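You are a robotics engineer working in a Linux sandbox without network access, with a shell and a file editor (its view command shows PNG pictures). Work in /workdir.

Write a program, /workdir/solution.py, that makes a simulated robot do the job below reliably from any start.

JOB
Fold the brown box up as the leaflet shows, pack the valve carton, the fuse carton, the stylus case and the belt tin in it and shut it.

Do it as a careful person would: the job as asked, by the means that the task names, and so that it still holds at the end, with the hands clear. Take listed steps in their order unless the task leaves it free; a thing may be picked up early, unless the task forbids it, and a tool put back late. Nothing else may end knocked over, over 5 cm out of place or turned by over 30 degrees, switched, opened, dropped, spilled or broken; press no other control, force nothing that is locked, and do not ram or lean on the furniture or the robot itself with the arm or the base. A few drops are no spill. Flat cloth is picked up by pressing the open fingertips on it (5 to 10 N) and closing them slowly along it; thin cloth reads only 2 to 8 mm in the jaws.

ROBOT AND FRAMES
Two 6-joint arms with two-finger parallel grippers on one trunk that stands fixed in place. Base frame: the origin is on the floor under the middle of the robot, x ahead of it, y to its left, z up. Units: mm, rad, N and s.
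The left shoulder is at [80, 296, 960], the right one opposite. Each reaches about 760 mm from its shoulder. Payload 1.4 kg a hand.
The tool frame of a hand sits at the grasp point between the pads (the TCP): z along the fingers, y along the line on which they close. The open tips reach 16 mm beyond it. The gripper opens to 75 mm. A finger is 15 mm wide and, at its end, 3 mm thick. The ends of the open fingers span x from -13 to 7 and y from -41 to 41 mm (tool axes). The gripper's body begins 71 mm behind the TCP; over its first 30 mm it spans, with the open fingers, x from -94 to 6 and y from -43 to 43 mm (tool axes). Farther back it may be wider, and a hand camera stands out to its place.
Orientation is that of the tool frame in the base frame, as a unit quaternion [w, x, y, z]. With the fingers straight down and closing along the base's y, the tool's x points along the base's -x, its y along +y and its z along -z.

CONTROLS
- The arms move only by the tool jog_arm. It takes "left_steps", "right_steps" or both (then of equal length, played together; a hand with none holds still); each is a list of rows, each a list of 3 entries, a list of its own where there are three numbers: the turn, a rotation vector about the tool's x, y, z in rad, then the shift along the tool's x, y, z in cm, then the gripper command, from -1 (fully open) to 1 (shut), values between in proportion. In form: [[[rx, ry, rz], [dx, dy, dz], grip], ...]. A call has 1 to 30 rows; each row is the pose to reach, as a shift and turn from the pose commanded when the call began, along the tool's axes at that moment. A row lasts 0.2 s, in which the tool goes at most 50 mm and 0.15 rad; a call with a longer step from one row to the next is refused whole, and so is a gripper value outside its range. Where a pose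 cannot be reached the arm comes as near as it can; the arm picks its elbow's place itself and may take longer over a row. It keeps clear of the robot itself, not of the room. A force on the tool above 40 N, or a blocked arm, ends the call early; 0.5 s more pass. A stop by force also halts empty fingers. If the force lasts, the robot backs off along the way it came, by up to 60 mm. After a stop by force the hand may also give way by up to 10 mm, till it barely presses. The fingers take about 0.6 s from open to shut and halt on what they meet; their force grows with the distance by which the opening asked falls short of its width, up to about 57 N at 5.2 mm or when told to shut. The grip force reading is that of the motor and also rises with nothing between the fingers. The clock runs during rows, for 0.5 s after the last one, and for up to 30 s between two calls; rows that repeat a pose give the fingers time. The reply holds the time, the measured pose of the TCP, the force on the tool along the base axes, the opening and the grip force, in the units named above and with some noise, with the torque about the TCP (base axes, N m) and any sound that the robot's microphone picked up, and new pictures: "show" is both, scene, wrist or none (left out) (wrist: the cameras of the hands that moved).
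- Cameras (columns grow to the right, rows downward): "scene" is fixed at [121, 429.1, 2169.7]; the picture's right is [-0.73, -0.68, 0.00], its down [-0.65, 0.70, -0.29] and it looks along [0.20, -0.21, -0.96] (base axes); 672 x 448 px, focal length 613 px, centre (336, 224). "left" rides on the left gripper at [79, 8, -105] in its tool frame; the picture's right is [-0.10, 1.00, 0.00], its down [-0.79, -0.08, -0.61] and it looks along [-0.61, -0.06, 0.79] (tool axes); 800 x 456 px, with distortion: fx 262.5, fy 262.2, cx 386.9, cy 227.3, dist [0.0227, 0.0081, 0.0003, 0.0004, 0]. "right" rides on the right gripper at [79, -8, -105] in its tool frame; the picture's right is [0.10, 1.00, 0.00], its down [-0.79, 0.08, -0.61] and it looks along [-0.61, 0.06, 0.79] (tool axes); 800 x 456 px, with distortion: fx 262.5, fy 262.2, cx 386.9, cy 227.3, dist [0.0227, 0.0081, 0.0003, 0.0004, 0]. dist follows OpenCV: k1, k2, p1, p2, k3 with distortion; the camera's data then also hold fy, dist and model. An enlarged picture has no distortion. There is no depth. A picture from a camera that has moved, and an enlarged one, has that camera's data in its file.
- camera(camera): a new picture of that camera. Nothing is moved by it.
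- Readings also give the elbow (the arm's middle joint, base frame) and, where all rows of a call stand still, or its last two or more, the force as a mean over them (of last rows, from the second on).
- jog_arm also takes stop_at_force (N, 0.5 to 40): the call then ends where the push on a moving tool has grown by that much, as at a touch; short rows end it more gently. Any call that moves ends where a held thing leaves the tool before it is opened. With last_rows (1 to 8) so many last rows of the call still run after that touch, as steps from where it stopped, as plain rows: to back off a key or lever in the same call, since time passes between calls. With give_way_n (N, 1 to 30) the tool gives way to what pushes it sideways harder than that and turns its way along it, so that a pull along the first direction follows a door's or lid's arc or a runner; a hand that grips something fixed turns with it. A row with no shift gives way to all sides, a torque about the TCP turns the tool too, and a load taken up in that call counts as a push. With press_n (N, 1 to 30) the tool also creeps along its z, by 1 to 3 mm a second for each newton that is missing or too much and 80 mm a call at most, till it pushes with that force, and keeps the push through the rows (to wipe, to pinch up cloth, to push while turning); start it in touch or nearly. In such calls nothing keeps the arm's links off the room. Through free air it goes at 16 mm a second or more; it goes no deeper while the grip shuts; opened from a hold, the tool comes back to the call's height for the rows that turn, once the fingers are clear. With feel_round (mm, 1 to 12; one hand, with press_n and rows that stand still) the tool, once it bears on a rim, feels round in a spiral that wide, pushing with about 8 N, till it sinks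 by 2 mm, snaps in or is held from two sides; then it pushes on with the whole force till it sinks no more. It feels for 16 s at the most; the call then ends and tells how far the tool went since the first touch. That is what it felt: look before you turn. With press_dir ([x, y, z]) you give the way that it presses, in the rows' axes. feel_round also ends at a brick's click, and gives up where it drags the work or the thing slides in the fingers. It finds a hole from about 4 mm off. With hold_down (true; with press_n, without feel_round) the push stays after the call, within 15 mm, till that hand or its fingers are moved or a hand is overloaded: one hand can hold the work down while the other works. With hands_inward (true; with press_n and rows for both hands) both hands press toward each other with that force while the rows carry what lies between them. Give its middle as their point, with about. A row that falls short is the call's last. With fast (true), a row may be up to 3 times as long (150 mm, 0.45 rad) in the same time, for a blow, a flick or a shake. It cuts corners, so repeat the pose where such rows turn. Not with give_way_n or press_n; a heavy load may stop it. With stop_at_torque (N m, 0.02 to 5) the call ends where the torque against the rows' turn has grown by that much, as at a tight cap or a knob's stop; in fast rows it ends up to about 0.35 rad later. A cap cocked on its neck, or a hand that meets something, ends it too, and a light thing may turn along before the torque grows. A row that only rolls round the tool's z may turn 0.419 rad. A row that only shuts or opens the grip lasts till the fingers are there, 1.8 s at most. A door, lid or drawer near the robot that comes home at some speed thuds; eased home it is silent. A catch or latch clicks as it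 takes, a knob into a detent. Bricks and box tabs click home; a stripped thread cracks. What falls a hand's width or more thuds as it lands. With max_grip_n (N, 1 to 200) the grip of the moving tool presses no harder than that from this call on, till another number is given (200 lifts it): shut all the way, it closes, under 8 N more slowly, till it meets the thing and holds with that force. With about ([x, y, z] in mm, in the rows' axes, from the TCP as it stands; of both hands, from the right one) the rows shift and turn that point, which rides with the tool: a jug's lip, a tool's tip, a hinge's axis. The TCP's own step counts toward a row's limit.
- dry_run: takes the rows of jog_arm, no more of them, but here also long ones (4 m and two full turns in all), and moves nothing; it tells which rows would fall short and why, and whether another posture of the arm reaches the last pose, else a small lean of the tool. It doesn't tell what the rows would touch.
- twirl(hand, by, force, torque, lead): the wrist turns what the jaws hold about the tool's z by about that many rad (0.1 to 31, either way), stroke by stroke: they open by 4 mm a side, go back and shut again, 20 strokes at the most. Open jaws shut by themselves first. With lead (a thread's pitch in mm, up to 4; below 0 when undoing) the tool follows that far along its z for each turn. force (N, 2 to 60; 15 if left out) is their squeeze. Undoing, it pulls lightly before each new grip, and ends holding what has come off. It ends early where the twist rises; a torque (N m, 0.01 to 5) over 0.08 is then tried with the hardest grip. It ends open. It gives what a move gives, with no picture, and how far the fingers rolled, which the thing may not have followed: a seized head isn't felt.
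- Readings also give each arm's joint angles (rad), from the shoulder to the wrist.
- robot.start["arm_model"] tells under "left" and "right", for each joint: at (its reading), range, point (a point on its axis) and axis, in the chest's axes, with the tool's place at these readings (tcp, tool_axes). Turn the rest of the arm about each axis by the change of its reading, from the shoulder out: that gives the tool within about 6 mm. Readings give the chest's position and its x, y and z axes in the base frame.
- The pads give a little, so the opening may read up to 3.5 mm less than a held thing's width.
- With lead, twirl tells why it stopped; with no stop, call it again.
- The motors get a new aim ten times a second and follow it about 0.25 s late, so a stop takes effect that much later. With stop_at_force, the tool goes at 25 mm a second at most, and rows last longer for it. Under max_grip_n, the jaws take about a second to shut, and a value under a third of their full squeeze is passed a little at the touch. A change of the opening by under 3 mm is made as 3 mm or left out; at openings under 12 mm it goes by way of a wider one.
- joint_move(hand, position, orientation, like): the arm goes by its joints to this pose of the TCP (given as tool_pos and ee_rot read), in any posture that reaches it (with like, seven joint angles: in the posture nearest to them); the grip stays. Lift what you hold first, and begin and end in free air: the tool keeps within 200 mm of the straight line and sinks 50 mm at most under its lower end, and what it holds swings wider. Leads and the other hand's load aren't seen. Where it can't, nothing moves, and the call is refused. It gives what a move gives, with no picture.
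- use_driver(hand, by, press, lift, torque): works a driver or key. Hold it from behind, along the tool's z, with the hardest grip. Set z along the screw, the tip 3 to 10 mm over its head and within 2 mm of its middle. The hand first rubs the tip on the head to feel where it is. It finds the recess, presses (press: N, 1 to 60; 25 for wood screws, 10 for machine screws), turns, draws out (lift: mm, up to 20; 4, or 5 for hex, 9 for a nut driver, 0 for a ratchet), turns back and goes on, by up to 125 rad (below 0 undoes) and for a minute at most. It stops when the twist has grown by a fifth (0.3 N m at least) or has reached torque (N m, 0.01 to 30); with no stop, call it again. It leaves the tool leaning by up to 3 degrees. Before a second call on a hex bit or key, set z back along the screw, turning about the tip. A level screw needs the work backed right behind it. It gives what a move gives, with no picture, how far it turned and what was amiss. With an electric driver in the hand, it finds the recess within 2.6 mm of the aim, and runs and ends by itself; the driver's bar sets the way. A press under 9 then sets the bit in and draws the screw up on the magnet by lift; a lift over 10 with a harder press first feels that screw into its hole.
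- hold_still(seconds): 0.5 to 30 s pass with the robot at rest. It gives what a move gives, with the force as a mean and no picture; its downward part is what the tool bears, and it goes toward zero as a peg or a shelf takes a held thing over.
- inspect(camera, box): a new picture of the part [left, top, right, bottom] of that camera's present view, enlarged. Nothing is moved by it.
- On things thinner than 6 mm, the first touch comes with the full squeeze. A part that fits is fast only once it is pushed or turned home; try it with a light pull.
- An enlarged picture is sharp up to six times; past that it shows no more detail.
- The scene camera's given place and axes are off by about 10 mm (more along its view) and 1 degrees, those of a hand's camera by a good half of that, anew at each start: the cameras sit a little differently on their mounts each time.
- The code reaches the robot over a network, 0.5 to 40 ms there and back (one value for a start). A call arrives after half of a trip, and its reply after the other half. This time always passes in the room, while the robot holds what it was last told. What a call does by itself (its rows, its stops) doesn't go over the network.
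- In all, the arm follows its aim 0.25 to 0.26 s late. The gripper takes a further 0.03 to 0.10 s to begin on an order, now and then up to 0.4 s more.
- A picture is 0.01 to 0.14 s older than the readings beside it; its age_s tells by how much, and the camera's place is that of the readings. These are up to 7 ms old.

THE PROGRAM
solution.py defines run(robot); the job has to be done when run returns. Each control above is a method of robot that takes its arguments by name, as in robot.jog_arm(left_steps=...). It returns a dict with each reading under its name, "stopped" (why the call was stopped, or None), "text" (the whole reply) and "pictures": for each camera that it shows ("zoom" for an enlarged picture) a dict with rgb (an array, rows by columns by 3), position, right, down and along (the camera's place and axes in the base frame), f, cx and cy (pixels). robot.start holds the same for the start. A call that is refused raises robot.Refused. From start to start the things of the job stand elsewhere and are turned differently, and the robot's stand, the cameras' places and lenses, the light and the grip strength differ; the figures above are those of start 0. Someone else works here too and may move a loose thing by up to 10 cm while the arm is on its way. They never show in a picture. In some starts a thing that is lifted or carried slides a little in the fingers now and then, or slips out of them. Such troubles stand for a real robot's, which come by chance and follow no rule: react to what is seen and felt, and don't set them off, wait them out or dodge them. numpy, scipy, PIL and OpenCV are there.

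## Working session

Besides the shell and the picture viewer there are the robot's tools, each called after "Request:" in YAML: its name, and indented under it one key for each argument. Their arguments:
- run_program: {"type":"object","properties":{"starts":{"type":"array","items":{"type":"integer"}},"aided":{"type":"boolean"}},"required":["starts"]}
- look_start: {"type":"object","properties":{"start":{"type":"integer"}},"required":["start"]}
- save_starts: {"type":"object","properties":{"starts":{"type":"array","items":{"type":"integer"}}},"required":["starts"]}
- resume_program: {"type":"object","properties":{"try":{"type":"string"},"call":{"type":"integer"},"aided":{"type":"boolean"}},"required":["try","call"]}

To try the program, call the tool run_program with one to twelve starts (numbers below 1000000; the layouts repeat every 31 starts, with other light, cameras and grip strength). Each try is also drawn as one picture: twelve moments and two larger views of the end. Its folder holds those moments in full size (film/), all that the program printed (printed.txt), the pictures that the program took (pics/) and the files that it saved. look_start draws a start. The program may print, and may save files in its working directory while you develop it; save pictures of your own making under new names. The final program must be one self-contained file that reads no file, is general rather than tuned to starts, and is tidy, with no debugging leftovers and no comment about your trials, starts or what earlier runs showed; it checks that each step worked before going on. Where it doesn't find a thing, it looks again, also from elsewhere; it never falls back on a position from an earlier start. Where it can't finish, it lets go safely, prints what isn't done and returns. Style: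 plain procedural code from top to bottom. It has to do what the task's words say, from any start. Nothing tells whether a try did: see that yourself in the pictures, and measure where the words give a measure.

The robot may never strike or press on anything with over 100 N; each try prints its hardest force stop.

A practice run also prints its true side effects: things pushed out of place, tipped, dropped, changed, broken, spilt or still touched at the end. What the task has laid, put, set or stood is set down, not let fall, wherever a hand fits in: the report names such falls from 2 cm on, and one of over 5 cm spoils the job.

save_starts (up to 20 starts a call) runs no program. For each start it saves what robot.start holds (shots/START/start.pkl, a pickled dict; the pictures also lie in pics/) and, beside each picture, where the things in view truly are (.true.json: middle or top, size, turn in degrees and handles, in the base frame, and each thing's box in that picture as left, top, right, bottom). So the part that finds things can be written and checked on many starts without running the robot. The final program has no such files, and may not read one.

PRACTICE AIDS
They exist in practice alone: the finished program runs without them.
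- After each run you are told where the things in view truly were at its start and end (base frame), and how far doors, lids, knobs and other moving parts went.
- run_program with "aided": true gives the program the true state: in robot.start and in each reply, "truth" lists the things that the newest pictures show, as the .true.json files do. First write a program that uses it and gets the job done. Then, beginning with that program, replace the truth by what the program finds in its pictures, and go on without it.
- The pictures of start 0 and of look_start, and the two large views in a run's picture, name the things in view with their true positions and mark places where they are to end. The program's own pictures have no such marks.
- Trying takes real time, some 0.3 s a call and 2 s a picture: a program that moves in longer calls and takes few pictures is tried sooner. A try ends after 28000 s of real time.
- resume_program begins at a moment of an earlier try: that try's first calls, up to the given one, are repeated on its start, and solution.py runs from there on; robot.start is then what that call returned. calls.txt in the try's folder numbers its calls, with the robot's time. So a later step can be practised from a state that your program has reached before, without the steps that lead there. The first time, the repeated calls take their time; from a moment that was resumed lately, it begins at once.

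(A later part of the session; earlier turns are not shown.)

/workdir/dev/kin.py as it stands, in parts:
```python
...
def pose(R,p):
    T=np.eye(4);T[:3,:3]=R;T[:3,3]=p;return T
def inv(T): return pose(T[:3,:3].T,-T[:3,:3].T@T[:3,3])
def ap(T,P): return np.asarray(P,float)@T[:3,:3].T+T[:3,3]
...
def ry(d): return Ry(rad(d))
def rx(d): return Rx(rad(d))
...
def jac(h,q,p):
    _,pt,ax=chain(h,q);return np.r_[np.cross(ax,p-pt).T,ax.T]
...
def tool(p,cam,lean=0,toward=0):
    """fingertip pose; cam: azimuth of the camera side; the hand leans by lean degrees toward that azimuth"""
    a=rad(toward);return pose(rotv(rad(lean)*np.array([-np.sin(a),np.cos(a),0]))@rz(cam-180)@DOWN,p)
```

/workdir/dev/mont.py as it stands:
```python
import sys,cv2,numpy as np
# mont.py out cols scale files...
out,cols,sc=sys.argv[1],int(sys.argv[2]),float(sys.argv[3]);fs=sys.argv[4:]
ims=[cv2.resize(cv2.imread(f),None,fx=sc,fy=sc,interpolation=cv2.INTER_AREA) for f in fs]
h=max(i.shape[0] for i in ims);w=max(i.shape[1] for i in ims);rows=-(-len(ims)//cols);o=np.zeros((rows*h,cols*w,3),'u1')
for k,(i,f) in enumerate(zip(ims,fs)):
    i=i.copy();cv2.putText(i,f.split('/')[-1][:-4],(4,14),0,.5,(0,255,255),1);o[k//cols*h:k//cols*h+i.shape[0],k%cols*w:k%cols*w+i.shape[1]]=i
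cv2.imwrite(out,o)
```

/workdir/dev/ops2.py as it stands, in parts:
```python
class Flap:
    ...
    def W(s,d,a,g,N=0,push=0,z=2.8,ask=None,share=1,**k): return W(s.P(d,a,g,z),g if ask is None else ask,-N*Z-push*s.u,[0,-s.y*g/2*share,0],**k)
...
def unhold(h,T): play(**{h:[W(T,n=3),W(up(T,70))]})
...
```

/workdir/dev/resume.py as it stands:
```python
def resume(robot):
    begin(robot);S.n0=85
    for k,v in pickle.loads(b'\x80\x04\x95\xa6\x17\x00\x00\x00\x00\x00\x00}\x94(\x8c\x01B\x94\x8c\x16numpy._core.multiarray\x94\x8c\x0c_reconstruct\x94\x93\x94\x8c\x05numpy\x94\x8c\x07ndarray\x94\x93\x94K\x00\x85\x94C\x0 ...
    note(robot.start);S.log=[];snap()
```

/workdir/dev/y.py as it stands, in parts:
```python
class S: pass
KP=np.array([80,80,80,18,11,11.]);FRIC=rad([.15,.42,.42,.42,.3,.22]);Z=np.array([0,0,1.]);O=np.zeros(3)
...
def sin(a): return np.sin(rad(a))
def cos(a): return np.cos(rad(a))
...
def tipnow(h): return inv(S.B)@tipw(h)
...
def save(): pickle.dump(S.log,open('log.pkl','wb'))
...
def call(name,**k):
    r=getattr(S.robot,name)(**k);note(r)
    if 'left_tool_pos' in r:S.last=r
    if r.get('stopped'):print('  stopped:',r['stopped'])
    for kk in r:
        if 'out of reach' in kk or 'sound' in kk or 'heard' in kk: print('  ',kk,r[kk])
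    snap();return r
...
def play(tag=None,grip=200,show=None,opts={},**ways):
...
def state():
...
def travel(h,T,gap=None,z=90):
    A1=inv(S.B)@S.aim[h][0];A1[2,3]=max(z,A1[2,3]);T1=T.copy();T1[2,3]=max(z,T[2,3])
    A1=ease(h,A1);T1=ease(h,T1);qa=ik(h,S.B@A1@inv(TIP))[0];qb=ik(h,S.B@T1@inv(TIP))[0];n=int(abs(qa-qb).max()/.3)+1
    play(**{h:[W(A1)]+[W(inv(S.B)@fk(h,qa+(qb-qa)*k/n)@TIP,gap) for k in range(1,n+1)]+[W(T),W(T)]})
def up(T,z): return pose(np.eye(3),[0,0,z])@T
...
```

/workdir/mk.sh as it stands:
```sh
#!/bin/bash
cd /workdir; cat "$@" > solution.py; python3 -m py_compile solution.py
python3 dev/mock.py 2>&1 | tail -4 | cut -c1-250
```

Request:
resume_program:
  try: "027_start2"
  call: 85
  aided: true

```text
start 2: the program ran to its end; ended at 300 s after 32 calls; force stops 0; side effects: none; picture: runs/029_start2/film.png
truly, at the start (base frame, mm): brown box middle [432.0, 160.0, 741.0], turned 8.0 degrees; valve carton middle [302.0, -117.0, 762.0], turned -84.0 degrees; brown box inside top [432.0, 162.0, 743.0], turned 8.0 degrees; fuse carton middle [371.0, -142.0, 762.0], turned -99.0 degrees; stylus case middle [442.0, -107.0, 760.0], turned -78.0 degrees; belt tin middle [516.0, -137.0, 759.0], turned -90.0 degrees; brown box left side middle [313.0, 143.0, 741.0], turned to 0.0 degrees (shut 90.0, open 0.0); brown box left front ear middle [327.0, 49.0, 741.0], turned to -0.0 degrees (shut 90.0, open 0.0); brown box left back ear middle [300.0, 235.0, 741.0], turned to 0.0 degrees (shut 90.0, open 0.0); brown box front wall middle [446.0, 68.0, 741.0], turned to -0.0 degrees (shut 90.0, open 0.0); brown box wall top middle [449.0, 40.0, 741.0], turned to -0.0 degrees (shut 90.0, open 0.0); brown box back wall middle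 [419.0, 252.0, 741.0], turned to -0.0 degrees (shut 90.0, open 0.0); brown box inner wall middle [453.0, 14.0, 741.0], turned to -0.0 degrees (shut 90.0, open 0.0); brown box left lid wing middle [298.0, 327.0, 741.0], turned to 0.0 degrees (shut 90.0, open 0.0); putty tin middle [520.0, -375.0, 757.0], turned -100.0 degrees; brown box lid middle [407.0, 339.0, 741.0], turned to -0.0 degrees (shut 90.0, open 0.0)
truly, at the end (base frame, mm): brown box middle [407.0, 222.0, 742.0], turned -19.0 degrees; valve carton middle [302.0, -117.0, 762.0], turned -84.0 degrees; brown box inside top [408.0, 224.0, 743.0], turned -19.0 degrees; fuse carton middle [371.0, -142.0, 762.0], turned -99.0 degrees; stylus case middle [442.0, -107.0, 760.0], turned -78.0 degrees; belt tin middle [516.0, -137.0, 759.0], turned -90.0 degrees; brown box inner wall middle [360.0, 89.0, 758.0], turned to 38.8 degrees (shut 90.0, open 0.0); brown box left front ear middle [313.0, 179.0, 772.0], turned to 78.0 degrees (shut 90.0, open 0.0); brown box wall top middle [367.0, 109.0, 742.0], turned to 4.9 degrees (shut 90.0, open 0.0); brown box front wall middle [376.0, 134.0, 742.0], turned to -0.9 degrees (shut 90.0, open 0.0); brown box right front ear middle [453.0, 130.0, 772.0], turned to 77.7 degrees (shut 90.0, open 0.0); brown box left side middle [311.0, 256.0, 765.0], turned to 76.1 degrees (shut 90.0, open 0.0); brown box right side middle [503.0, 189.0, 765.0], turned to 76.9 degrees (shut 90.0, open 0.0); order board middle [416.0, -127.0, 745.0], turned -90.0 degrees; brown box left back ear middle [359.0, 315.0, 771.0], turned to 77.7 degrees (shut 90.0, open 0.0); brown box right back ear middle [503.0, 265.0, 771.0], turned to 77.2 degrees (shut 90.0, open 0.0)
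truly, parts that move: brown box left side turns from 90 (shut) to 0 (open) degrees: 0 at the start, 0 to 84.1 on the way, 76.1 at the end; brown box left front ear turns from 90 (shut) to 0 (open) degrees: -0 at the start, -0 to 78.8 on the way, 78 at the end; brown box left back ear turns from 90 (shut) to 0 (open) degrees: 0 at the start, -0.8 to 140.1 on the way, 77.7 at the end; brown box front wall turns from 90 (shut) to 0 (open) degrees: -0 at the start, -2.9 to 10.5 on the way, -0.9 at the end; brown box wall top turns from 90 (shut) to 0 (open) degrees: -0 at the start, -0.2 to 19.9 on the way, 4.9 at the end; brown box back wall turns from 90 (shut) to 0 (open) degrees: -0 at the start, -0.6 to 3.4 on the way, 0.2 at the end; brown box inner wall turns from 90 (shut) to 0 (open) degrees: -0 at the start, -0.3 to 101.1 on the way, 38.8 at the end; brown box left lid wing turns from 90 (shut) to 0 (open) degrees: 0 at the start, 0 to 0 on the way, 0 at the end
#91 close L d[-3.2 -5.3 -0.5] F[ 4 -5 18] g58.8/3  LS76 RS77 LF79 LB78 RF78 RB78 box393,170,742,y-19,t0
#92 tilt th32 L d[ -4.1  11.5 -10.7] F[-1 -1 15] g17.0/0 
#93 back L d[ -3.5 -11.5  -1.4] F[-1 -1 19] g74.7/0 
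#94 close L d[-3.9 -8.4 -1.9] F[ 0 -7 18] g62.5/10 
#95 tilt th67 L d[-4.6 -4.2 -5.9] F[ 2 -6 17] g44.4/0  WT3 IW6 box394,172,742,y-19,t0
#96 back L d[ -3.5 -12.8  -1.3] F[-1 -2 18] g74.7/0 
t0 9.1
#99 shut L d[-0.4  5.6  6.5] F[-1  1  0] g2.2/50  FW6 WT17 IW22 box399,185,742,y-20,t0
s 36.25445832254516
#100 bend L d[-0.3  5.9 -9.6] F[-2 -1  1] g1.9/49  FW10 WT20 IW101 BW3 box402,197,748,y-21,t5
#101 back L d[ 0.3 -0.2 -0.2] F[-7  6  0] g1.9/50  FW2 WT8 IW48 box395,182,748,y-19,t4
#102 in L d[ 0.4 -0.6  0.5] F[-4  4  1] g44.0/0  FW0 BW-0 box396,185,742,y-19,t0
#103 deep L d[-1.1 -0.4 -2.4] F[ 2 -2 -1] g2.2/50  FW-1 WT4 IW40 box405,214,749,y-20,t3
#104 FW L d[-1.6  3.1 -5.1] F[ 1 -1 -1] g2.2/50  FW5 WT13 IW80 BW2 box409,236,745,y-20,t3
#106 FW L d[-1.6  3.3 -5.2] F[ 2 -1 -1] g2.2/50 
#108 out L d[0.7 0.4 1.2] F[-1  1 -1] g25.2/0  FW1 WT7 IW45 box407,221,742,y-19,t0
#109 shallow L d[ 0.8 -1.1  3.1] F[-1  1  0] g0.0/36 
#110 over L d[ -5.1   8.2 -20.7] F[-1 -2  1] g0.0/36  BW-0
#111 trans L d[ -6.1   5.  -11.8] F[-4  0 -1] g31.8/0 
#112 closed L d[ -7.2   5.5 -12.6] F[-2  2  1] g0.0/36 
#113 swap L d[ -6.6  -1.5 -13.8] F[-4  2  0] g54.0/0  IW43
#114 down L d[ -8.5  -3.6 -14.8] F[0 0 2] g31.8/0  FW-1 WT5 IW39
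#115 squeeze L d[-4.6  1.2 -7. ] F[ 1 -1  0] g0.0/35 
#116 open L d[-0.   0.5  1.3] F[ 1  1 -2] g25.2/0
```

```bash
cd /workdir && cat runs/029_start2/printed.txt | cut -c1-200
```

```text
#91 close L d[-3.2 -5.3 -0.5] F[ 4 -5 18] g58.8/3  LS76 RS77 LF79 LB78 RF78 RB78 box393,170,742,y-19,t0
#92 tilt th32 L d[ -4.1  11.5 -10.7] F[-1 -1 15] g17.0/0 
#93 back L d[ -3.5 -11.5  -1.4] F[-1 -1 19] g74.7/0 
#94 close L d[-3.9 -8.4 -1.9] F[ 0 -7 18] g62.5/10 
#95 tilt th67 L d[-4.6 -4.2 -5.9] F[ 2 -6 17] g44.4/0  WT3 IW6 box394,172,742,y-19,t0
#96 back L d[ -3.5 -12.8  -1.3] F[-1 -2 18] g74.7/0 
t0 9.1
#99 shut L d[-0.4  5.6  6.5] F[-1  1  0] g2.2/50  FW6 WT17 IW22 box399,185,742,y-20,t0
s 36.25445832254516
#100 bend L d[-0.3  5.9 -9.6] F[-2 -1  1] g1.9/49  FW10 WT20 IW101 BW3 box402,197,748,y-21,t5
#101 back L d[ 0.3 -0.2 -0.2] F[-7  6  0] g1.9/50  FW2 WT8 IW48 box395,182,748,y-19,t4
#102 in L d[ 0.4 -0.6  0.5] F[-4  4  1] g44.0/0  FW0 BW-0 box396,185,742,y-19,t0
#103 deep L d[-1.1 -0.4 -2.4] F[ 2 -2 -1] g2.2/50  FW-1 WT4 IW40 box405,214,749,y-20,t3
#104 FW L d[-1.6  3.1 -5.1] F[ 1 -1 -1] g2.2/50  FW5 WT13 IW80 BW2 box409,236,745,y-20,t3
#106 FW L d[-1.6  3.3 -5.2] F[ 2 -1 -1] g2.2/50 
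#108 out L d[0.7 0.4 1.2] F[-1  1 -1] g25.2/0  FW1 WT7 IW45 box407,221,742,y-19,t0
#109 shallow L d[ 0.8 -1.1  3.1] F[-1  1  0] g0.0/36 
#110 over L d[ -5.1   8.2 -20.7] F[-1 -2  1] g0.0/36  BW-0
#111 trans L d[ -6.1   5.  -11.8] F[-4  0 -1] g31.8/0 
#112 closed L d[ -7.2   5.5 -12.6] F[-2  2  1] g0.0/36 
#113 swap L d[ -6.6  -1.5 -13.8] F[-4  2  0] g54.0/0  IW43
#114 down L d[ -8.5  -3.6 -14.8] F[0 0 2] g31.8/0  FW-1 WT5 IW39
#115 squeeze L d[-4.6  1.2 -7. ] F[ 1 -1  0] g0.0/35 
#116 open L d[-0.   0.5  1.3] F[ 1  1 -2] g25.2/0 
     
```

```bash
cd /workdir
cat > dev/fw2.py <<'E'
def ev(D): return np.array([0,-cos(D),sin(D)])
def nv(D): return np.array([0,sin(D),cos(D)])
def wallpt(x,phi,wt,iw,s): return np.array([x,-69,1.4])+48*ev(phi)+7*ev(phi+wt)+s*ev(phi+wt+iw)
def lin(n,*pairs): return zip(*[np.linspace(a,b,n+1)[1:] for a,b in pairs])
def look(c='left'): call('camera',camera=c);print('    ',state())
def about(R,p): return pose(R,np.asarray(p,float)-R@p)
def sidegrip(th,y=25,r=20,slant=35,sx=-1):
    return about(ry(-sx*(th-90)),[96.5*sx,0,1.4])@tool([96.5*sx,y,1.4+r],90,slant,90)
def rhand(c,lam,g,sg=1,beta=10):
    R=tool(O,180,lam,90)[:3,:3]@ry(-beta);return pose(R,c-sg*g/2*R[:,1])
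def rtip(c,lam,g,F=O,ask=None,sg=1,**k): return W(rhand(c,lam,g,sg),g if ask is None else ask,F,[0,sg*g/2,0],**k)
def frontwall(x=5):
    T=sidegrip(80);travel('left',up(T,45),36);play('side',left=[W(T,v=12),W(T),W(T,0),W(T,n=3)])
    unhold('right',inv(S.B)@S.aim['right'][0]);travel('right',rhand(np.array([x,-200,22]),-50,0),0)
    tilt=about(rx(-4.5),[0,285,0]);play('tilt',left=[W(tilt@sidegrip(68),n=5),W(tilt@sidegrip(68),n=2)],right=[rtip(np.array([x,-195,6]),-50,0,n=5)])
    play('under',right=[rtip(np.array([x,-150,6]),-50,0,v=8)],show='both')
    L=lambda N,Fy=0,**k:W(sidegrip(92),f=np.array([0,-Fy,-N]),**k)
    play('down',left=[L(0,n=5),L(18,n=4)],right=[rtip(np.array([x,-148,16]),-50,0,n=7)])
    top=lambda a,b,c,s:wallpt(x,a,b,c,s)-3.5*nv(a+b+c)
    play('wall',right=[rtip(top(a,b,b,s),l,0,F*nv(a+2*b)) for a,b,s,l,F in lin(14,(10,91),(2,7),(24,26),(-50,-32),(0,3))],left=[L(18,1,n=14)],show='both')
    play('top1',right=[rtip(top(91,b,c,s),l,0,F*nv(91+b+c)) for b,c,s,l,F in list(lin(3,(7,17),(7,13),(26,26),(-32,-30),(3,7)))+list(lin(5,(17,45),(13,15),(26,28),(-30,-22),(7,8)))],left=[L(18,4,n=3),L(18,2,n=5)],show='both')
    play('top2',right=[rtip(top(91,b,15,s),l,g,8*nv(106+b)) for b,s,l,g in lin(8,(45,88),(28,30),(-22,-5),(10,56))],left=[L(12,0,n=8)],show='both')
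    play('in',right=[rtip(top(91,88,c,30),l,g,F*nv(179+c)*[1,s,1]) for c,l,g,F,s in lin(8,(15,50),(-5,-15),(56,34),(8,10),(1,0))],show='both')
    mid=lambda g,z,l,D,ask:W(rhand(np.array([x,-70.4+g/2,z]),l,0),ask,-D*Z)
    play('squeeze',right=[mid(g,z,l,8,g-2) for g,z,l in lin(5,(33,14),(22,18),(-15,-3))]+[mid(10,18,0,4,0)]*4,show='both')
    play('open',right=[W(rhand(np.array([x,-65.5,18]),0,0),25,n=3),W(rhand(np.array([x,-65.5,80]),0,0),v=15)],show='both')
    play('off',left=[L(0,n=2),W(sidegrip(88),30,n=3),W(up(sidegrip(88),60),v=15)],show='both')
E
cat > dev/e14.py <<'E'
def run(robot):
    resume(robot)
    try:
        frontwall()
    finally: save()
E
./mk.sh dev/kin.py dev/y.py dev/ops2.py dev/fw2.py dev/resume.py dev/e14.py
```

```text
  File "/workdir/solution.py", line 76, in command
    if e<-.03:raise RuntimeError(f'ik short {h} {e:.2f} {T[:3,3]} {deg(q)}')
              ^^^^^^^^^^^^^^^^^^^^^^^^^^^^^^^^^^^^^^^^^^^^^^^^^^^^^^^^^^^^^^
RuntimeError: ik short left -0.05 [302.9 229.5 776.4] [  -6.1   11.5  147.9   21.3   47.2 -120.7]
```

```bash
cd /workdir && sed -i 's/slant=35,sx/slant=26,sx/; s/def sidegrip(th,y=25/def sidegrip(th,y=30/' dev/fw2.py && ./mk.sh dev/kin.py dev/y.py dev/ops2.py dev/fw2.py dev/resume.py dev/e14.py
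```

```text
mock ok 14 calls 134 rows
```

Request:
resume_program:
  try: "027_start2"
  call: 85
  aided: true

```text
start 2: the program ran to its end; ended at 258 s after 14 calls; force stops 0; side effects: none; picture: runs/030_start2/film.png
truly, at the start (base frame, mm): brown box middle [432.0, 160.0, 741.0], turned 8.0 degrees; valve carton middle [302.0, -117.0, 762.0], turned -84.0 degrees; brown box inside top [432.0, 162.0, 743.0], turned 8.0 degrees; fuse carton middle [371.0, -142.0, 762.0], turned -99.0 degrees; stylus case middle [442.0, -107.0, 760.0], turned -78.0 degrees; belt tin middle [516.0, -137.0, 759.0], turned -90.0 degrees; brown box left side middle [313.0, 143.0, 741.0], turned to 0.0 degrees (shut 90.0, open 0.0); brown box left front ear middle [327.0, 49.0, 741.0], turned to -0.0 degrees (shut 90.0, open 0.0); brown box left back ear middle [300.0, 235.0, 741.0], turned to 0.0 degrees (shut 90.0, open 0.0); brown box front wall middle [446.0, 68.0, 741.0], turned to -0.0 degrees (shut 90.0, open 0.0); brown box wall top middle [449.0, 40.0, 741.0], turned to -0.0 degrees (shut 90.0, open 0.0); brown box back wall middle [419.0, 252.0, 741.0], turned to -0.0 degrees (shut 90.0, open 0.0); brown box inner wall middle [453.0, 14.0, 741.0], turned to -0.0 degrees (shut 90.0, open 0.0); brown box left lid wing middle [298.0, 327.0, 741.0], turned to 0.0 degrees (shut 90.0, open 0.0); putty tin middle [520.0, -375.0, 757.0], turned -100.0 degrees; brown box lid middle [407.0, 339.0, 741.0], turned to -0.0 degrees (shut 90.0, open 0.0)
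truly, at the end (base frame, mm): brown box middle [394.0, 168.0, 741.0], turned -20.0 degrees; valve carton middle [302.0, -116.0, 762.0], turned -83.0 degrees; brown box inside top [394.0, 169.0, 743.0], turned -20.0 degrees; fuse carton middle [371.0, -142.0, 762.0], turned -99.0 degrees; stylus case middle [442.0, -107.0, 760.0], turned -78.0 degrees; belt tin middle [516.0, -137.0, 759.0], turned -90.0 degrees; brown box left back ear middle [346.0, 261.0, 771.0], turned to 78.2 degrees (shut 90.0, open 0.0); brown box left side middle [298.0, 202.0, 765.0], turned to 76.4 degrees (shut 90.0, open 0.0); brown box front wall middle [362.0, 80.0, 743.0], turned to 4.1 degrees (shut 90.0, open 0.0); brown box right front ear middle [439.0, 75.0, 771.0], turned to 78.3 degrees (shut 90.0, open 0.0); brown box left front ear middle [300.0, 126.0, 772.0], turned to 78.8 degrees (shut 90.0, open 0.0); brown box wall top middle [353.0, 55.0, 747.0], turned to 32.7 degrees (shut 90.0, open 0.0); brown box inner wall middle [346.0, 35.0, 763.0], turned to -0.7 degrees (shut 90.0, open 0.0); brown box right side middle [490.0, 133.0, 765.0], turned to 77.0 degrees (shut 90.0, open 0.0); brown box back wall middle [425.0, 256.0, 742.0], turned to 0.0 degrees (shut 90.0, open 0.0); brown box right back ear middle [490.0, 209.0, 771.0], turned to 77.7 degrees (shut 90.0, open 0.0)
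truly, parts that move: brown box left side turns from 90 (shut) to 0 (open) degrees: 0 at the start, 0 to 91.9 on the way, 76.4 at the end; brown box left front ear turns from 90 (shut) to 0 (open) degrees: -0 at the start, -0 to 79.2 on the way, 78.8 at the end; brown box left back ear turns from 90 (shut) to 0 (open) degrees: 0 at the start, 0 to 78.3 on the way, 78.2 at the end; brown box front wall turns from 90 (shut) to 0 (open) degrees: -0 at the start, -1.2 to 7.5 on the way, 4.1 at the end; brown box wall top turns from 90 (shut) to 0 (open) degrees: -0 at the start, -0 to 36.1 on the way, 32.7 at the end; brown box back wall turns from 90 (shut) to 0 (open) degrees: -0 at the start, -0 to 1 on the way, 0 at the end; brown box inner wall turns from 90 (shut) to 0 (open) degrees: -0 at the start, -0.7 to 6.7 on the way, -0.7 at the end; brown box left lid wing turns from 90 (shut) to 0 (open) degrees: 0 at the start, 0 to 0 on the way, 0 at the end
#87 side L d[-0.9 -0.1 -1.2] F[ 1 -1  0] g2.2/50  LS80 LF79 LB78 RF78 box392,169,742,y-19,t0
#90 tilt L d[-2.   1.5 -0.9] F[ 1 -1  0] g2.2/50 R d[-0.2  1.9  4.4] F[ 1 -2  4] g0.0/39  LS66 box389,170,758,y-20,t5
#91 under R d[-0.3 -2.1 -2.9] F[ 0 -3  1] g0.0/38  box390,172,758,y-19,t5
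#92 down L d[-2.7  0.5 -3.7] F[-4  0 14] g2.2/51 R d[ -0.6  -7.4 -10.1] F[ 1 -1 -2] g0.0/39  LS91 FW8 WT8 IW7 box393,168,741,y-20,t0
#93 wall R d[-0.   9.2  6.6] F[-1 -4  0] g0.0/38 L d[-1.8 -0.3 -3.7] F[ 0  2 13] g2.2/50  RS77 RB78 FW5 WT36 IW-1
#94 top1 R d[ -7.6  -6.2 -22.9] F[-1 -5  0] g0.0/39 L d[-2.2 -0.5 -3.6] F[-1  1 14] g2.2/50  FW3
#95 top2 R d[ -5.  -33.9 -35.4] F[-1 -4  1] g56.2/0 L d[-2.6  0.2 -3.1] F[-1 -1  6] g2.2/50 
#96 in R d[ -7.1 -39.5 -20.8] F[-2 -4  7] g34.4/1  FW-0 WT33
#97 squeeze R d[ -4.7 -16.7 -13.6] F[-1 -4  1] g0.0/38 
#98 open R d[-0.4 -1.9 -3.8] F[ 3 10  0] g25.2/0 
#99 off L d[0.2 0.3 1.4] F[ 0  0 -2] g30.3/0  LS76 FW4
```

```bash
cd /workdir && ls runs/030_start2/pics | grep png | tr '\n' ' '; P=runs/030_start2/pics; F=$(ls $P/*_right.png | head -4); python3 dev/mont.py pics/m.png 2 0.8 $F
```

```text
125_right.png 125_scene.png 127_left.png 127_right.png 127_scene.png 128_left.png 128_right.png 128_scene.png 129_left.png 129_right.png 129_scene.png 130_right.png 130_scene.png 131_right.png 131_scene.png 132_right.png 132_scene.png 133_left.png 133_scene.png 
```

View /workdir/pics/m.png

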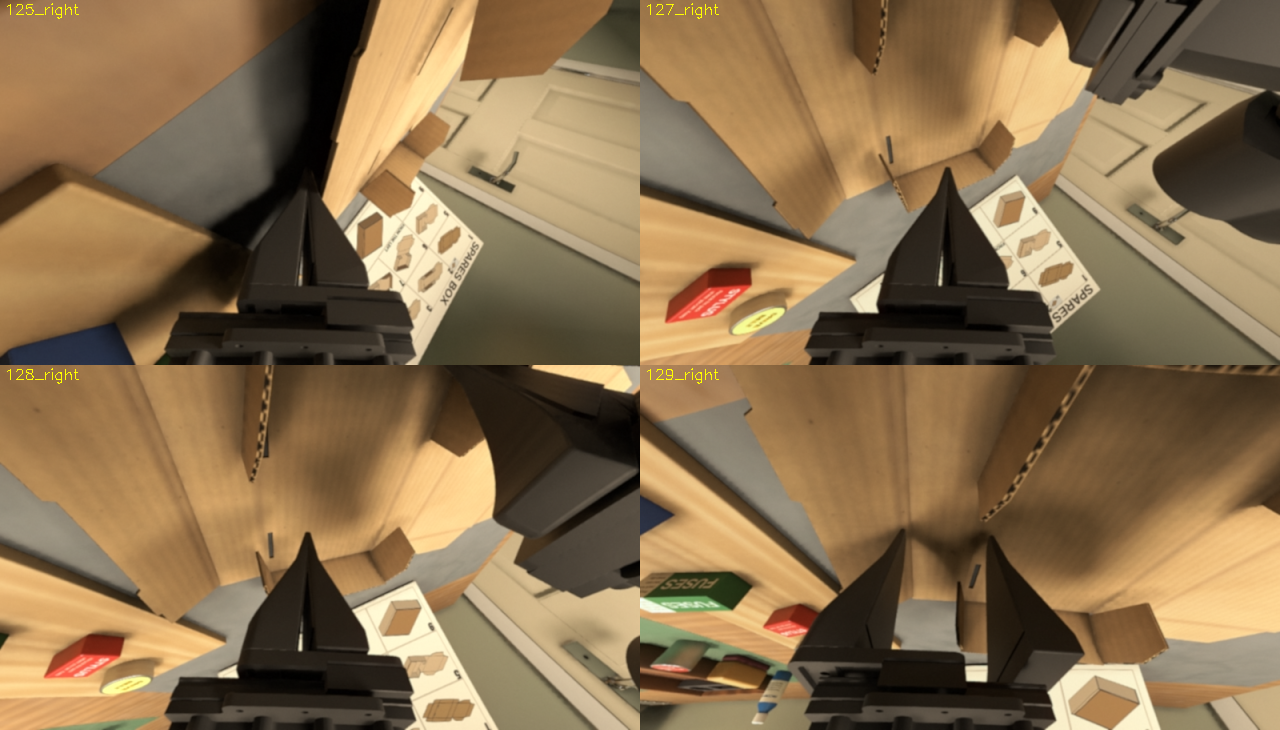

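```bash
cd /workdir
python3 - <<'E'
s=open('dev/fw2.py').read()
s=s[:s.index('def frontwall')]+'''def frontwall(x=5):
    T=sidegrip(80);travel('left',up(T,45),36);play('side',left=[W(T,v=12),W(T),W(T,0),W(T,n=3)])
    P=lambda y,z:np.array([x,y,z]);out=lambda c,l,F=O,g=75,**k:rtip(c,l,g,F,sg=-1,**k)
    unhold('right',inv(S.B)@S.aim['right'][0]);travel('right',rhand(P(-200,25),-50,75,-1),75)
    L=lambda N,Fy=0,**k:W(sidegrip(92),f=np.array([0,-Fy,-N]),**k)
    tilt=about(rx(-4.5),[0,285,0]);play('tilt',left=[W(tilt@sidegrip(68),n=5),W(tilt@sidegrip(68),n=2)],right=[out(P(-195,7),-50,n=5)])
    play('under',right=[out(P(-147,6),-50,v=8)])
    play('down',left=[L(0,n=5),L(18,n=4)],right=[out(P(-147,6),-50,2*Z,n=7)])
    top=lambda a,b,c,s:wallpt(x,a,b,c,s)-1.4*nv(a+b+c)
    play('WT',right=[out(top(7,b,10,22),-48,F*nv(17+b)) for b,F in lin(18,(5,122),(3,5))],left=[L(18,n=18)],show='both')
    play('back',right=[out(top(2,b,0,22),-48,F*nv(2+b)) for b,F in lin(6,(122,62),(4,0))]+[out(P(-150,20),-50,v=10),out(P(-150,7),-50,n=2)])
    tilt=about(rx(-3.5),[0,285,0]);play('tilt',left=[L(0,n=2),W(tilt@sidegrip(68),n=5),W(tilt@sidegrip(68),n=2)])
    play('under',right=[out(P(-103,6),-50,v=8)])
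    play('down',left=[L(0,n=5),L(18,n=4)],right=[out(P(-103,6),-50,4*Z,n=7)],show='both')
    wall=lambda a,r:np.array([x,-69,1.4])+r*ev(a)-1.4*nv(a)
    play('wall',right=[out(wall(a,35),-46,F*nv(a)) for a,F in lin(14,(10,90),(5,9))]+[out(wall(90,35),-46,9*nv(90),n=2)],left=[L(18,3,n=14)],show='both')
    def both(z,b,c,s,Fo,D):
        o=P(-70.4,z);d=top(90,b,c,s)-o;g=np.hypot(d[1],d[2]);lam=-deg(np.arctan2(d[2],d[1]));print('   ',round(g),round(lam))
        return out(o,lam,np.array([0,Fo,-D]),g)
    play('top',right=[both(z,b,c,s,Fo,D) for z,b,c,s,Fo,D in lin(8,(35,24),(60,90),(0,15),(34,32),(9,8),(0,5))],show='both')
    play('in',right=[both(z,90,c,s,Fo,D) for z,c,s,Fo,D in lin(8,(24,16),(15,55),(32,32),(8,6),(5,6))],show='both')
    mid=lambda g,z,l,D,ask:W(rhand(np.array([x,-70.4+g/2,z]),l,0),ask,np.array([0,3,-D]))
    play('squeeze',right=[mid(g,z,l,6,g-2) for g,z,l in lin(4,(28,14),(20,18),(-14,-3))]+[mid(10,18,0,4,0)]*4,show='both')
    play('open',right=[W(rhand(np.array([x,-65.5,18]),0,0),25,n=3),W(rhand(np.array([x,-65.5,80]),0,0),v=15)],show='both')
    play('off',left=[L(0,n=2),W(sidegrip(88),30,n=3),W(up(sidegrip(88),60),v=15)],show='both')
'''
open('dev/fw2.py','w').write(s)
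E
./mk.sh dev/kin.py dev/y.py dev/ops2.py dev/fw2.py dev/resume.py dev/e14.py
```

```text
mock ok 18 calls 181 rows
```

Request:
resume_program:
  try: "027_start2"
  call: 85
  aided: true

```text
start 2: the program ran to its end; ended at 269 s after 18 calls; force stops 0; side effects: spares box inner is still touched; picture: runs/031_start2/film.png
truly, at the start (base frame, mm): brown box middle [432.0, 160.0, 741.0], turned 8.0 degrees; valve carton middle [302.0, -117.0, 762.0], turned -84.0 degrees; brown box inside top [432.0, 162.0, 743.0], turned 8.0 degrees; fuse carton middle [371.0, -142.0, 762.0], turned -99.0 degrees; stylus case middle [442.0, -107.0, 760.0], turned -78.0 degrees; belt tin middle [516.0, -137.0, 759.0], turned -90.0 degrees; brown box left side middle [313.0, 143.0, 741.0], turned to 0.0 degrees (shut 90.0, open 0.0); brown box left front ear middle [327.0, 49.0, 741.0], turned to -0.0 degrees (shut 90.0, open 0.0); brown box left back ear middle [300.0, 235.0, 741.0], turned to 0.0 degrees (shut 90.0, open 0.0); brown box front wall middle [446.0, 68.0, 741.0], turned to -0.0 degrees (shut 90.0, open 0.0); brown box wall top middle [449.0, 40.0, 741.0], turned to -0.0 degrees (shut 90.0, open 0.0); brown box back wall middle [419.0, 252.0, 741.0], turned to -0.0 degrees (shut 90.0, open 0.0); brown box inner wall middle [453.0, 14.0, 741.0], turned to -0.0 degrees (shut 90.0, open 0.0); brown box left lid wing middle [298.0, 327.0, 741.0], turned to 0.0 degrees (shut 90.0, open 0.0); putty tin middle [520.0, -375.0, 757.0], turned -100.0 degrees; brown box lid middle [407.0, 339.0, 741.0], turned to -0.0 degrees (shut 90.0, open 0.0)
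truly, at the end (base frame, mm): brown box middle [407.0, 198.0, 743.0], turned -18.0 degrees; valve carton middle [302.0, -117.0, 762.0], turned -84.0 degrees; brown box inside top [408.0, 199.0, 745.0], turned -18.0 degrees; fuse carton middle [371.0, -142.0, 762.0], turned -99.0 degrees; stylus case middle [442.0, -107.0, 760.0], turned -78.0 degrees; belt tin middle [516.0, -137.0, 759.0], turned -90.0 degrees; brown box inner wall middle [374.0, 96.0, 813.0], turned to 2.1 degrees (shut 90.0, open 0.0); brown box wall top middle [377.0, 107.0, 789.0], turned to 3.7 degrees (shut 90.0, open 0.0); brown box front wall middle [382.0, 120.0, 765.0], turned to 57.7 degrees (shut 90.0, open 0.0); brown box left side middle [310.0, 230.0, 767.0], turned to 76.3 degrees (shut 90.0, open 0.0); brown box left back ear middle [357.0, 290.0, 771.0], turned to 78.0 degrees (shut 90.0, open 0.0); brown box left front ear middle [315.0, 154.0, 775.0], turned to 79.3 degrees (shut 90.0, open 0.0); brown box right front ear middle [457.0, 106.0, 776.0], turned to 78.5 degrees (shut 90.0, open 0.0); brown box back wall middle [437.0, 286.0, 742.0], turned to 0.9 degrees (shut 90.0, open 0.0); brown box right side middle [506.0, 166.0, 766.0], turned to 73.6 degrees (shut 90.0, open 0.0); brown box right back ear middle [504.0, 242.0, 772.0], turned to 77.5 degrees (shut 90.0, open 0.0)
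truly, parts that move: brown box left side turns from 90 (shut) to 0 (open) degrees: 0 at the start, 0 to 92 on the way, 76.3 at the end; brown box left front ear turns from 90 (shut) to 0 (open) degrees: -0 at the start, -0 to 89.7 on the way, 79.3 at the end; brown box left back ear turns from 90 (shut) to 0 (open) degrees: 0 at the start, 0 to 78.3 on the way, 78 at the end; brown box front wall turns from 90 (shut) to 0 (open) degrees: -0 at the start, -1.2 to 90.1 on the way, 57.7 at the end; brown box wall top turns from 90 (shut) to 0 (open) degrees: -0 at the start, -0 to 13.7 on the way, 3.7 at the end; brown box back wall turns from 90 (shut) to 0 (open) degrees: -0 at the start, -0.4 to 1.3 on the way, 0.9 at the end; brown box inner wall turns from 90 (shut) to 0 (open) degrees: -0 at the start, -0 to 11.1 on the way, 2.1 at the end; brown box left lid wing turns from 90 (shut) to 0 (open) degrees: 0 at the start, 0 to 0 on the way, 0 at the end
#87 side L d[-0.9 -0.1 -1.2] F[ 1 -1  0] g2.2/50  LS80 LF79 LB78 RF78 box392,169,742,y-19,t0
#90 tilt L d[-2.5  0.4 -0.7] F[ 2  0 -1] g2.2/50 R d[0.7 0.7 0.6] F[ 0 -1  0] g75.1/0  LS66 box389,170,759,y-19,t5
#91 under R d[-0.1 -0.1 -0.6] F[-3 -4  2] g75.1/0  RS77
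#92 down L d[-1.9 -0.3 -3.8] F[-2 -1 14] g2.2/50 R d[ 1.5 -0.4 -1.9] F[ 1  0 -1] g75.1/0  LS91 FW6 WT7 IW6 box394,168,742,y-19,t0
#93 WT R d[ -5.4 -21.4 -29.8] F[ 1 -5  3] g75.1/0 L d[-1.8 -0.2 -3.8] F[-2  0 14] g2.2/50  LF81 RB78 FW12 WT14 IW11
#94 back R d[-4.1 -6.6 -7.1] F[-1 -1  0] g75.1/0  FW5 WT4 IW2
#95 tilt L d[-2.   1.  -0.4] F[1 1 0] g2.2/50  LS66 LF79 FW3 box390,170,755,y-19,t4
#96 under R d[-1.  -6.4 -7.2] F[-1 -4  1] g75.1/0  LS70 FW7 box391,174,759,y-19,t3
#97 down L d[ 0.2 -1.5 -3. ] F[-3  0 13] g2.2/50 R d[ 4.4 -1.  -1.5] F[ 2 -1 -4] g75.1/0  LS90 FW16 WT12 IW8 box396,166,743,y-19,t1
#98 wall R d[2.7 3.  3.1] F[ 0 -6 -1] g75.1/0 L d[ 1.  -2.5 -2.6] F[ 0  2 13] g2.2/50  LS92 RS74 LF90 RF90 FW90 WT3 IW1 box397,168,745,y-18,t2
    51 -42
    51 -39
    50 -37
    49 -34
    48 -32
    47 -29
    45 -27
    44 -25
#99 top R d[-0.1  4.1  1.7] F[ 0 -7  3] g43.7/1  box398,171,741,y-18,t0
    42 -23
    41 -22
    39 -20
    37 -19
    36 -18
    33 -17
    31 -16
    29 -16
#100 in R d[-0.9  3.5  3.8] F[1 0 5] g28.9/1  RF88 FW86
#101 squeeze R d[-1.7  1.3  5.5] F[ 1 -5  5] g2.2/50  FW89
#102 open R d[ -1.3  -7.2 -10.6] F[0 0 0] g25.2/1  RF85 FW75 WT4
#103 off L d[0.7 1.1 1.4] F[ 0  0 -1] g29.6/0  LS76 LF79 RF78 FW58 box407,198,743,y-18,t1
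```

```bash
cd /workdir && python3 - <<'E'
s=open('dev/fw2.py').read()
s=s[:s.index('def frontwall')]+'''def follow(h,steps,F,top,extra=lambda:{},tag=''):
    """steps: (pose, gap, contact in tool axes, push direction); the push grows till the fingertip keeps up"""
    for T,g,at,n in steps:
        for k in range(4):
            play(**{h:[W(T,g,F*n,at,n=2)]},**extra())
            lag=(ap(T,at)-ap(tipnow(h),at))@n;Jv=jac(h,S.q[h],ap(S.B@T,at))[:3].T@(S.B[:3,:3]@n)
            print(f'   {tag} F{F:.1f} lag{lag:.0f} e{ap(tipnow(h),at)-ap(T,at)}',state())
            F=float(np.clip(F+.7*lag*1000/(Jv@(Jv/KP)),0,top))
            if lag<5 or F>=top:break
    return F
def frontwall(x=5):
    T=sidegrip(80);travel('left',up(T,45),36);play('side',left=[W(T,v=12),W(T),W(T,0),W(T,n=3)])
    P=lambda y,z:np.array([x,y,z]);out=lambda c,l,F=O,g=75,**k:rtip(c,l,g,F,sg=-1,**k)
    unhold('right',inv(S.B)@S.aim['right'][0]);travel('right',rhand(P(-200,25),-50,75,-1),75)
    L=lambda N,Fy=0,**k:W(sidegrip(92),f=np.array([0,-Fy,-N]),**k)
    tilt=about(rx(-5),[0,285,0]);play('tilt',left=[W(tilt@sidegrip(68),n=5),W(tilt@sidegrip(68),n=2)],right=[out(P(-195,7),-50,n=5)])
    play('under',right=[out(P(-125,6),-50,v=8),out(P(-103,6),-50,2*Z,v=8)])
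    play('down',left=[L(0,n=5),L(18,3,n=4)],right=[out(P(-103,6),-50,5*Z,n=7)])
    wall=lambda a,r:np.array([x,-69,1.4])+r*ev(a)-1.4*nv(a)
    top=lambda a,b,c,s:wallpt(x,a,b,c,s)-1.4*nv(a+b+c)
    step=lambda c,l,g,sg,n:(rhand(c,l,g,sg),g,[0,sg*g/2,0],n)
    follow('right',[step(wall(a,35),-46,75,-1,nv(a)) for a in range(20,91,10)],6,14,tag='FW')
    play('back',right=[out(wall(a,35),-46,F*nv(a)) for a,F in lin(5,(90,45),(7,0))]+[out(P(-125,15),-46,v=10),out(P(-185,25),-48,v=15),rtip(P(-140,58),-52,50,v=15),rtip(top(50,0,0,28),-52,50,v=8)])
    F=follow('right',[step(top(a,b,b,30),l,50,1,nv(a+2*b)) for a,b,l in lin(4,(50,90),(0,6),(-52,-40))],1,8,tag='up')
    F=follow('right',[step(top(90,b,12,30),l,50,1,nv(102+b)) for b,l in lin(9,(0,90),(-40,-15))],4,14,tag='WT')
    call('camera',camera='right')
    F=follow('right',[step(top(90,90,c,30),-15,g,1,nv(180+c*.6)) for c,g in lin(4,(12,52),(48,32))],F,16,tag='IW')
    call('camera',camera='right')
    mid=lambda g,z,l,D,ask:W(rhand(np.array([x,-70.4+g/2,z]),l,0),ask,np.array([0,1,-D]))
    play('squeeze',right=[mid(g,z,l,7,g-2) for g,z,l in lin(4,(30,14),(22,18),(-14,-3))]+[mid(10,18,0,4,0)]*4,show='wrist')
    play('open',right=[W(rhand(np.array([x,-65.5,18]),0,0),25,n=3),W(rhand(np.array([x,-65.5,80]),0,0),v=15)],show='wrist')
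    play('off',left=[L(0,n=2),W(sidegrip(88),30,n=3),W(up(sidegrip(88),60),v=15)],show='both')
'''
open('dev/fw2.py','w').write(s)
E
./mk.sh dev/kin.py dev/y.py dev/ops2.py dev/fw2.py dev/resume.py dev/e14.py
```

```text
mock ok 36 calls 169 rows
```

Request:
resume_program:
  try: "027_start2"
  call: 85
  aided: true

```text
start 2: the program ran to its end; ended at 279 s after 41 calls; force stops 0; side effects: spares box inner is still touched; picture: runs/032_start2/film.png
truly, at the start (base frame, mm): brown box middle [432.0, 160.0, 741.0], turned 8.0 degrees; valve carton middle [302.0, -117.0, 762.0], turned -84.0 degrees; brown box inside top [432.0, 162.0, 743.0], turned 8.0 degrees; fuse carton middle [371.0, -142.0, 762.0], turned -99.0 degrees; stylus case middle [442.0, -107.0, 760.0], turned -78.0 degrees; belt tin middle [516.0, -137.0, 759.0], turned -90.0 degrees; brown box left side middle [313.0, 143.0, 741.0], turned to 0.0 degrees (shut 90.0, open 0.0); brown box left front ear middle [327.0, 49.0, 741.0], turned to -0.0 degrees (shut 90.0, open 0.0); brown box left back ear middle [300.0, 235.0, 741.0], turned to 0.0 degrees (shut 90.0, open 0.0); brown box front wall middle [446.0, 68.0, 741.0], turned to -0.0 degrees (shut 90.0, open 0.0); brown box wall top middle [449.0, 40.0, 741.0], turned to -0.0 degrees (shut 90.0, open 0.0); brown box back wall middle [419.0, 252.0, 741.0], turned to -0.0 degrees (shut 90.0, open 0.0); brown box inner wall middle [453.0, 14.0, 741.0], turned to -0.0 degrees (shut 90.0, open 0.0); brown box left lid wing middle [298.0, 327.0, 741.0], turned to 0.0 degrees (shut 90.0, open 0.0); putty tin middle [520.0, -375.0, 757.0], turned -100.0 degrees; brown box lid middle [407.0, 339.0, 741.0],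 turned to -0.0 degrees (shut 90.0, open 0.0)
truly, at the end (base frame, mm): brown box middle [409.0, 203.0, 743.0], turned -18.0 degrees; valve carton middle [302.0, -117.0, 762.0], turned -84.0 degrees; brown box inside top [409.0, 204.0, 745.0], turned -18.0 degrees; fuse carton middle [371.0, -142.0, 762.0], turned -99.0 degrees; stylus case middle [442.0, -107.0, 760.0], turned -78.0 degrees; belt tin middle [516.0, -137.0, 759.0], turned -90.0 degrees; brown box inner wall middle [374.0, 97.0, 811.0], turned to 2.0 degrees (shut 90.0, open 0.0); brown box wall top middle [378.0, 110.0, 788.0], turned to 2.1 degrees (shut 90.0, open 0.0); brown box left side middle [312.0, 235.0, 767.0], turned to 76.3 degrees (shut 90.0, open 0.0); brown box front wall middle [383.0, 124.0, 765.0], turned to 54.5 degrees (shut 90.0, open 0.0); brown box left front ear middle [316.0, 159.0, 775.0], turned to 78.8 degrees (shut 90.0, open 0.0); brown box left back ear middle [359.0, 295.0, 771.0], turned to 77.9 degrees (shut 90.0, open 0.0); brown box right front ear middle [460.0, 111.0, 777.0], turned to 78.5 degrees (shut 90.0, open 0.0); brown box back wall middle [438.0, 291.0, 742.0], turned to 1.1 degrees (shut 90.0, open 0.0); brown box right side middle [508.0, 170.0, 766.0], turned to 71.6 degrees (shut 90.0, open 0.0); brown box right back ear middle [507.0, 246.0, 773.0], turned to 77.5 degrees (shut 90.0, open 0.0)
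truly, parts that move: brown box left side turns from 90 (shut) to 0 (open) degrees: 0 at the start, 0 to 91.9 on the way, 76.3 at the end; brown box left front ear turns from 90 (shut) to 0 (open) degrees: -0 at the start, -0 to 89.6 on the way, 78.8 at the end; brown box left back ear turns from 90 (shut) to 0 (open) degrees: 0 at the start, 0 to 78.3 on the way, 77.9 at the end; brown box front wall turns from 90 (shut) to 0 (open) degrees: -0 at the start, -1.2 to 90 on the way, 54.5 at the end; brown box wall top turns from 90 (shut) to 0 (open) degrees: -0 at the start, -1.4 to 8.8 on the way, 2.1 at the end; brown box back wall turns from 90 (shut) to 0 (open) degrees: -0 at the start, -0.5 to 2 on the way, 1.1 at the end; brown box inner wall turns from 90 (shut) to 0 (open) degrees: -0 at the start, -1.2 to 6.6 on the way, 2 at the end; brown box left lid wing turns from 90 (shut) to 0 (open) degrees: 0 at the start, 0 to 1.1 on the way, 1.1 at the end
#87 side L d[-0.9 -0.1 -1.2] F[ 1 -1  0] g2.2/50  LS80 LF79 LB78 RF78 box392,169,742,y-19,t0
#90 tilt L d[-2.6  1.  -1.3] F[ 2  0 -1] g2.2/50 R d[0.7 0.7 0.7] F[ 1 -1  1] g75.1/0  LS66 box390,171,761,y-20,t5
#91 under R d[ 2.2 -2.6  0.1] F[-1 -6  1] g75.1/0  LS70 RS77 FW6 WT3 IW2 box391,176,766,y-18,t5
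#92 down L d[ 0.2 -5.1 -2.6] F[-3  3 14] g2.2/50 R d[ 4.9 -0.1  1.5] F[ 1 -2 -2] g75.1/1  LS89 FW20 WT9 IW7 BW2 box396,163,744,y-19,t2
   FW F6.0 lag-2 e[ 4.  -0.6  2.3]  LF81 RB78 FW26 IW5
   FW F5.8 lag-8 e[3.  3.4 7.4]  LS92 LF88 FW37 WT2 IW1 box396,163,747,y-19,t3
   FW F5.2 lag-4 e[2.5 1.2 3.7]  FW40
   FW F4.9 lag1 e[ 2.6 -1.7  0.3]  FW42
   FW F5.0 lag6 e[ 3.  -5.4 -2.2]  FW44
   FW F5.5 lag5 e[ 2.6 -5.1 -2.1] 
   FW F5.9 lag5 e[ 2.6 -4.4 -1.8] 
   FW F6.3 lag8 e[ 3.  -7.2 -3.1]  FW50
   FW F7.1 lag4 e[ 2.6 -4.3 -0.9]  FW58
   FW F7.5 lag1 e[ 3.7 -1.6  0.4]  RS74 RF85 FW75 box397,165,746,y-18,t2
   FW F7.7 lag2 e[ 3.6 -1.6  0.1]  RF89 FW87
#104 back R d[-0.3  0.7  0.5] F[-2 -4  2] g50.0/0  RF78 FW38 box395,164,743,y-19,t1
   up F1.0 lag-7 e[0.2 5.1 6.1] 
   up F0.2 lag-1 e[1.5 0.5 0.7]  FW39
   up F0.1 lag2 e[-0.2 -2.  -2.6]  FW47
   up F0.5 lag3 e[-1.1 -4.4 -4.7]  FW56
   WT F4.0 lag-1 e[-1.9 -1.  -4.1]  FW63
   WT F3.7 lag0 e[-1.3 -2.6 -3.6]  RF80
   WT F3.8 lag-2 e[-1.6 -5.6 -8.8]  BW0
   WT F2.7 lag-5 e[ -3.3  -9.6 -13.5]  FW61
   WT F0.6 lag-4 e[ -1.9 -10.2  -9.5]  RS73 FW64
   WT F0.0 lag-4 e[ -2.  -10.3  -7.3]  FW66
   WT F0.0 lag-4 e[ -2.1 -10.5  -5.9] 
   WT F0.0 lag-5 e[-2.  -9.  -5.1]  FW68
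   WT F0.0 lag-5 e[-1.  -7.9 -3.8] 
   IW F0.0 lag-5 e[-0.1 -8.9 -3.4]  RF82 FW70 box395,164,741,y-19,t0
   IW F0.0 lag-8 e[-1.5 -9.3 -5. ] 
   IW F0.0 lag-6 e[-0.7 -9.2 -2.1] 
   IW F0.0 lag-3 e[-1.1 -8.3  1.4]  FW73 WT0 IW-0
#124 squeeze R d[-2.7 -6.4  4.8] F[ 0 -4  6] g2.2/50  RF90 FW90 WT-1
#125 open R d[-2.9 -7.6 -7.1] F[ 1 -1 -3] g25.5/0  RF86 FW79 WT4 IW3
#126 off L d[ 0.7 -0.7  1. ] F[ 3  1 -2] g30.0/0  LS76 LF79 RF78 FW54 box409,203,743,y-18,t1
```

```bash
cd /workdir && python3 - <<'E'
s=open('dev/fw2.py').read()
s=s.replace("out(P(-185,25),-48,v=15),rtip(P(-140,58),-52,50,v=15),rtip(top(50,0,0,28),-52,50,v=8)])","out(P(-190,25),-48,v=15),rtip(P(-175,36),-50,10,v=15,n=3),rtip(top(30,0,0,22),-50,10,v=8)])")
s=s.replace("[step(top(a,b,b,30),l,50,1,nv(a+2*b)) for a,b,l in lin(4,(50,90),(0,6),(-52,-40))]","[step(top(a,b,b,s),l,g,1,nv(a+2*b)) for a,b,l,g,s in lin(6,(32,90),(0,6),(-50,-40),(10,50),(22,28))]")
s=s.replace("top(90,b,12,30)","top(90,b,12,28)")
open('dev/fw2.py','w').write(s)
E
./mk.sh dev/kin.py dev/y.py dev/ops2.py dev/fw2.py dev/resume.py dev/e14.py
```

```text
mock ok 38 calls 176 rows
```

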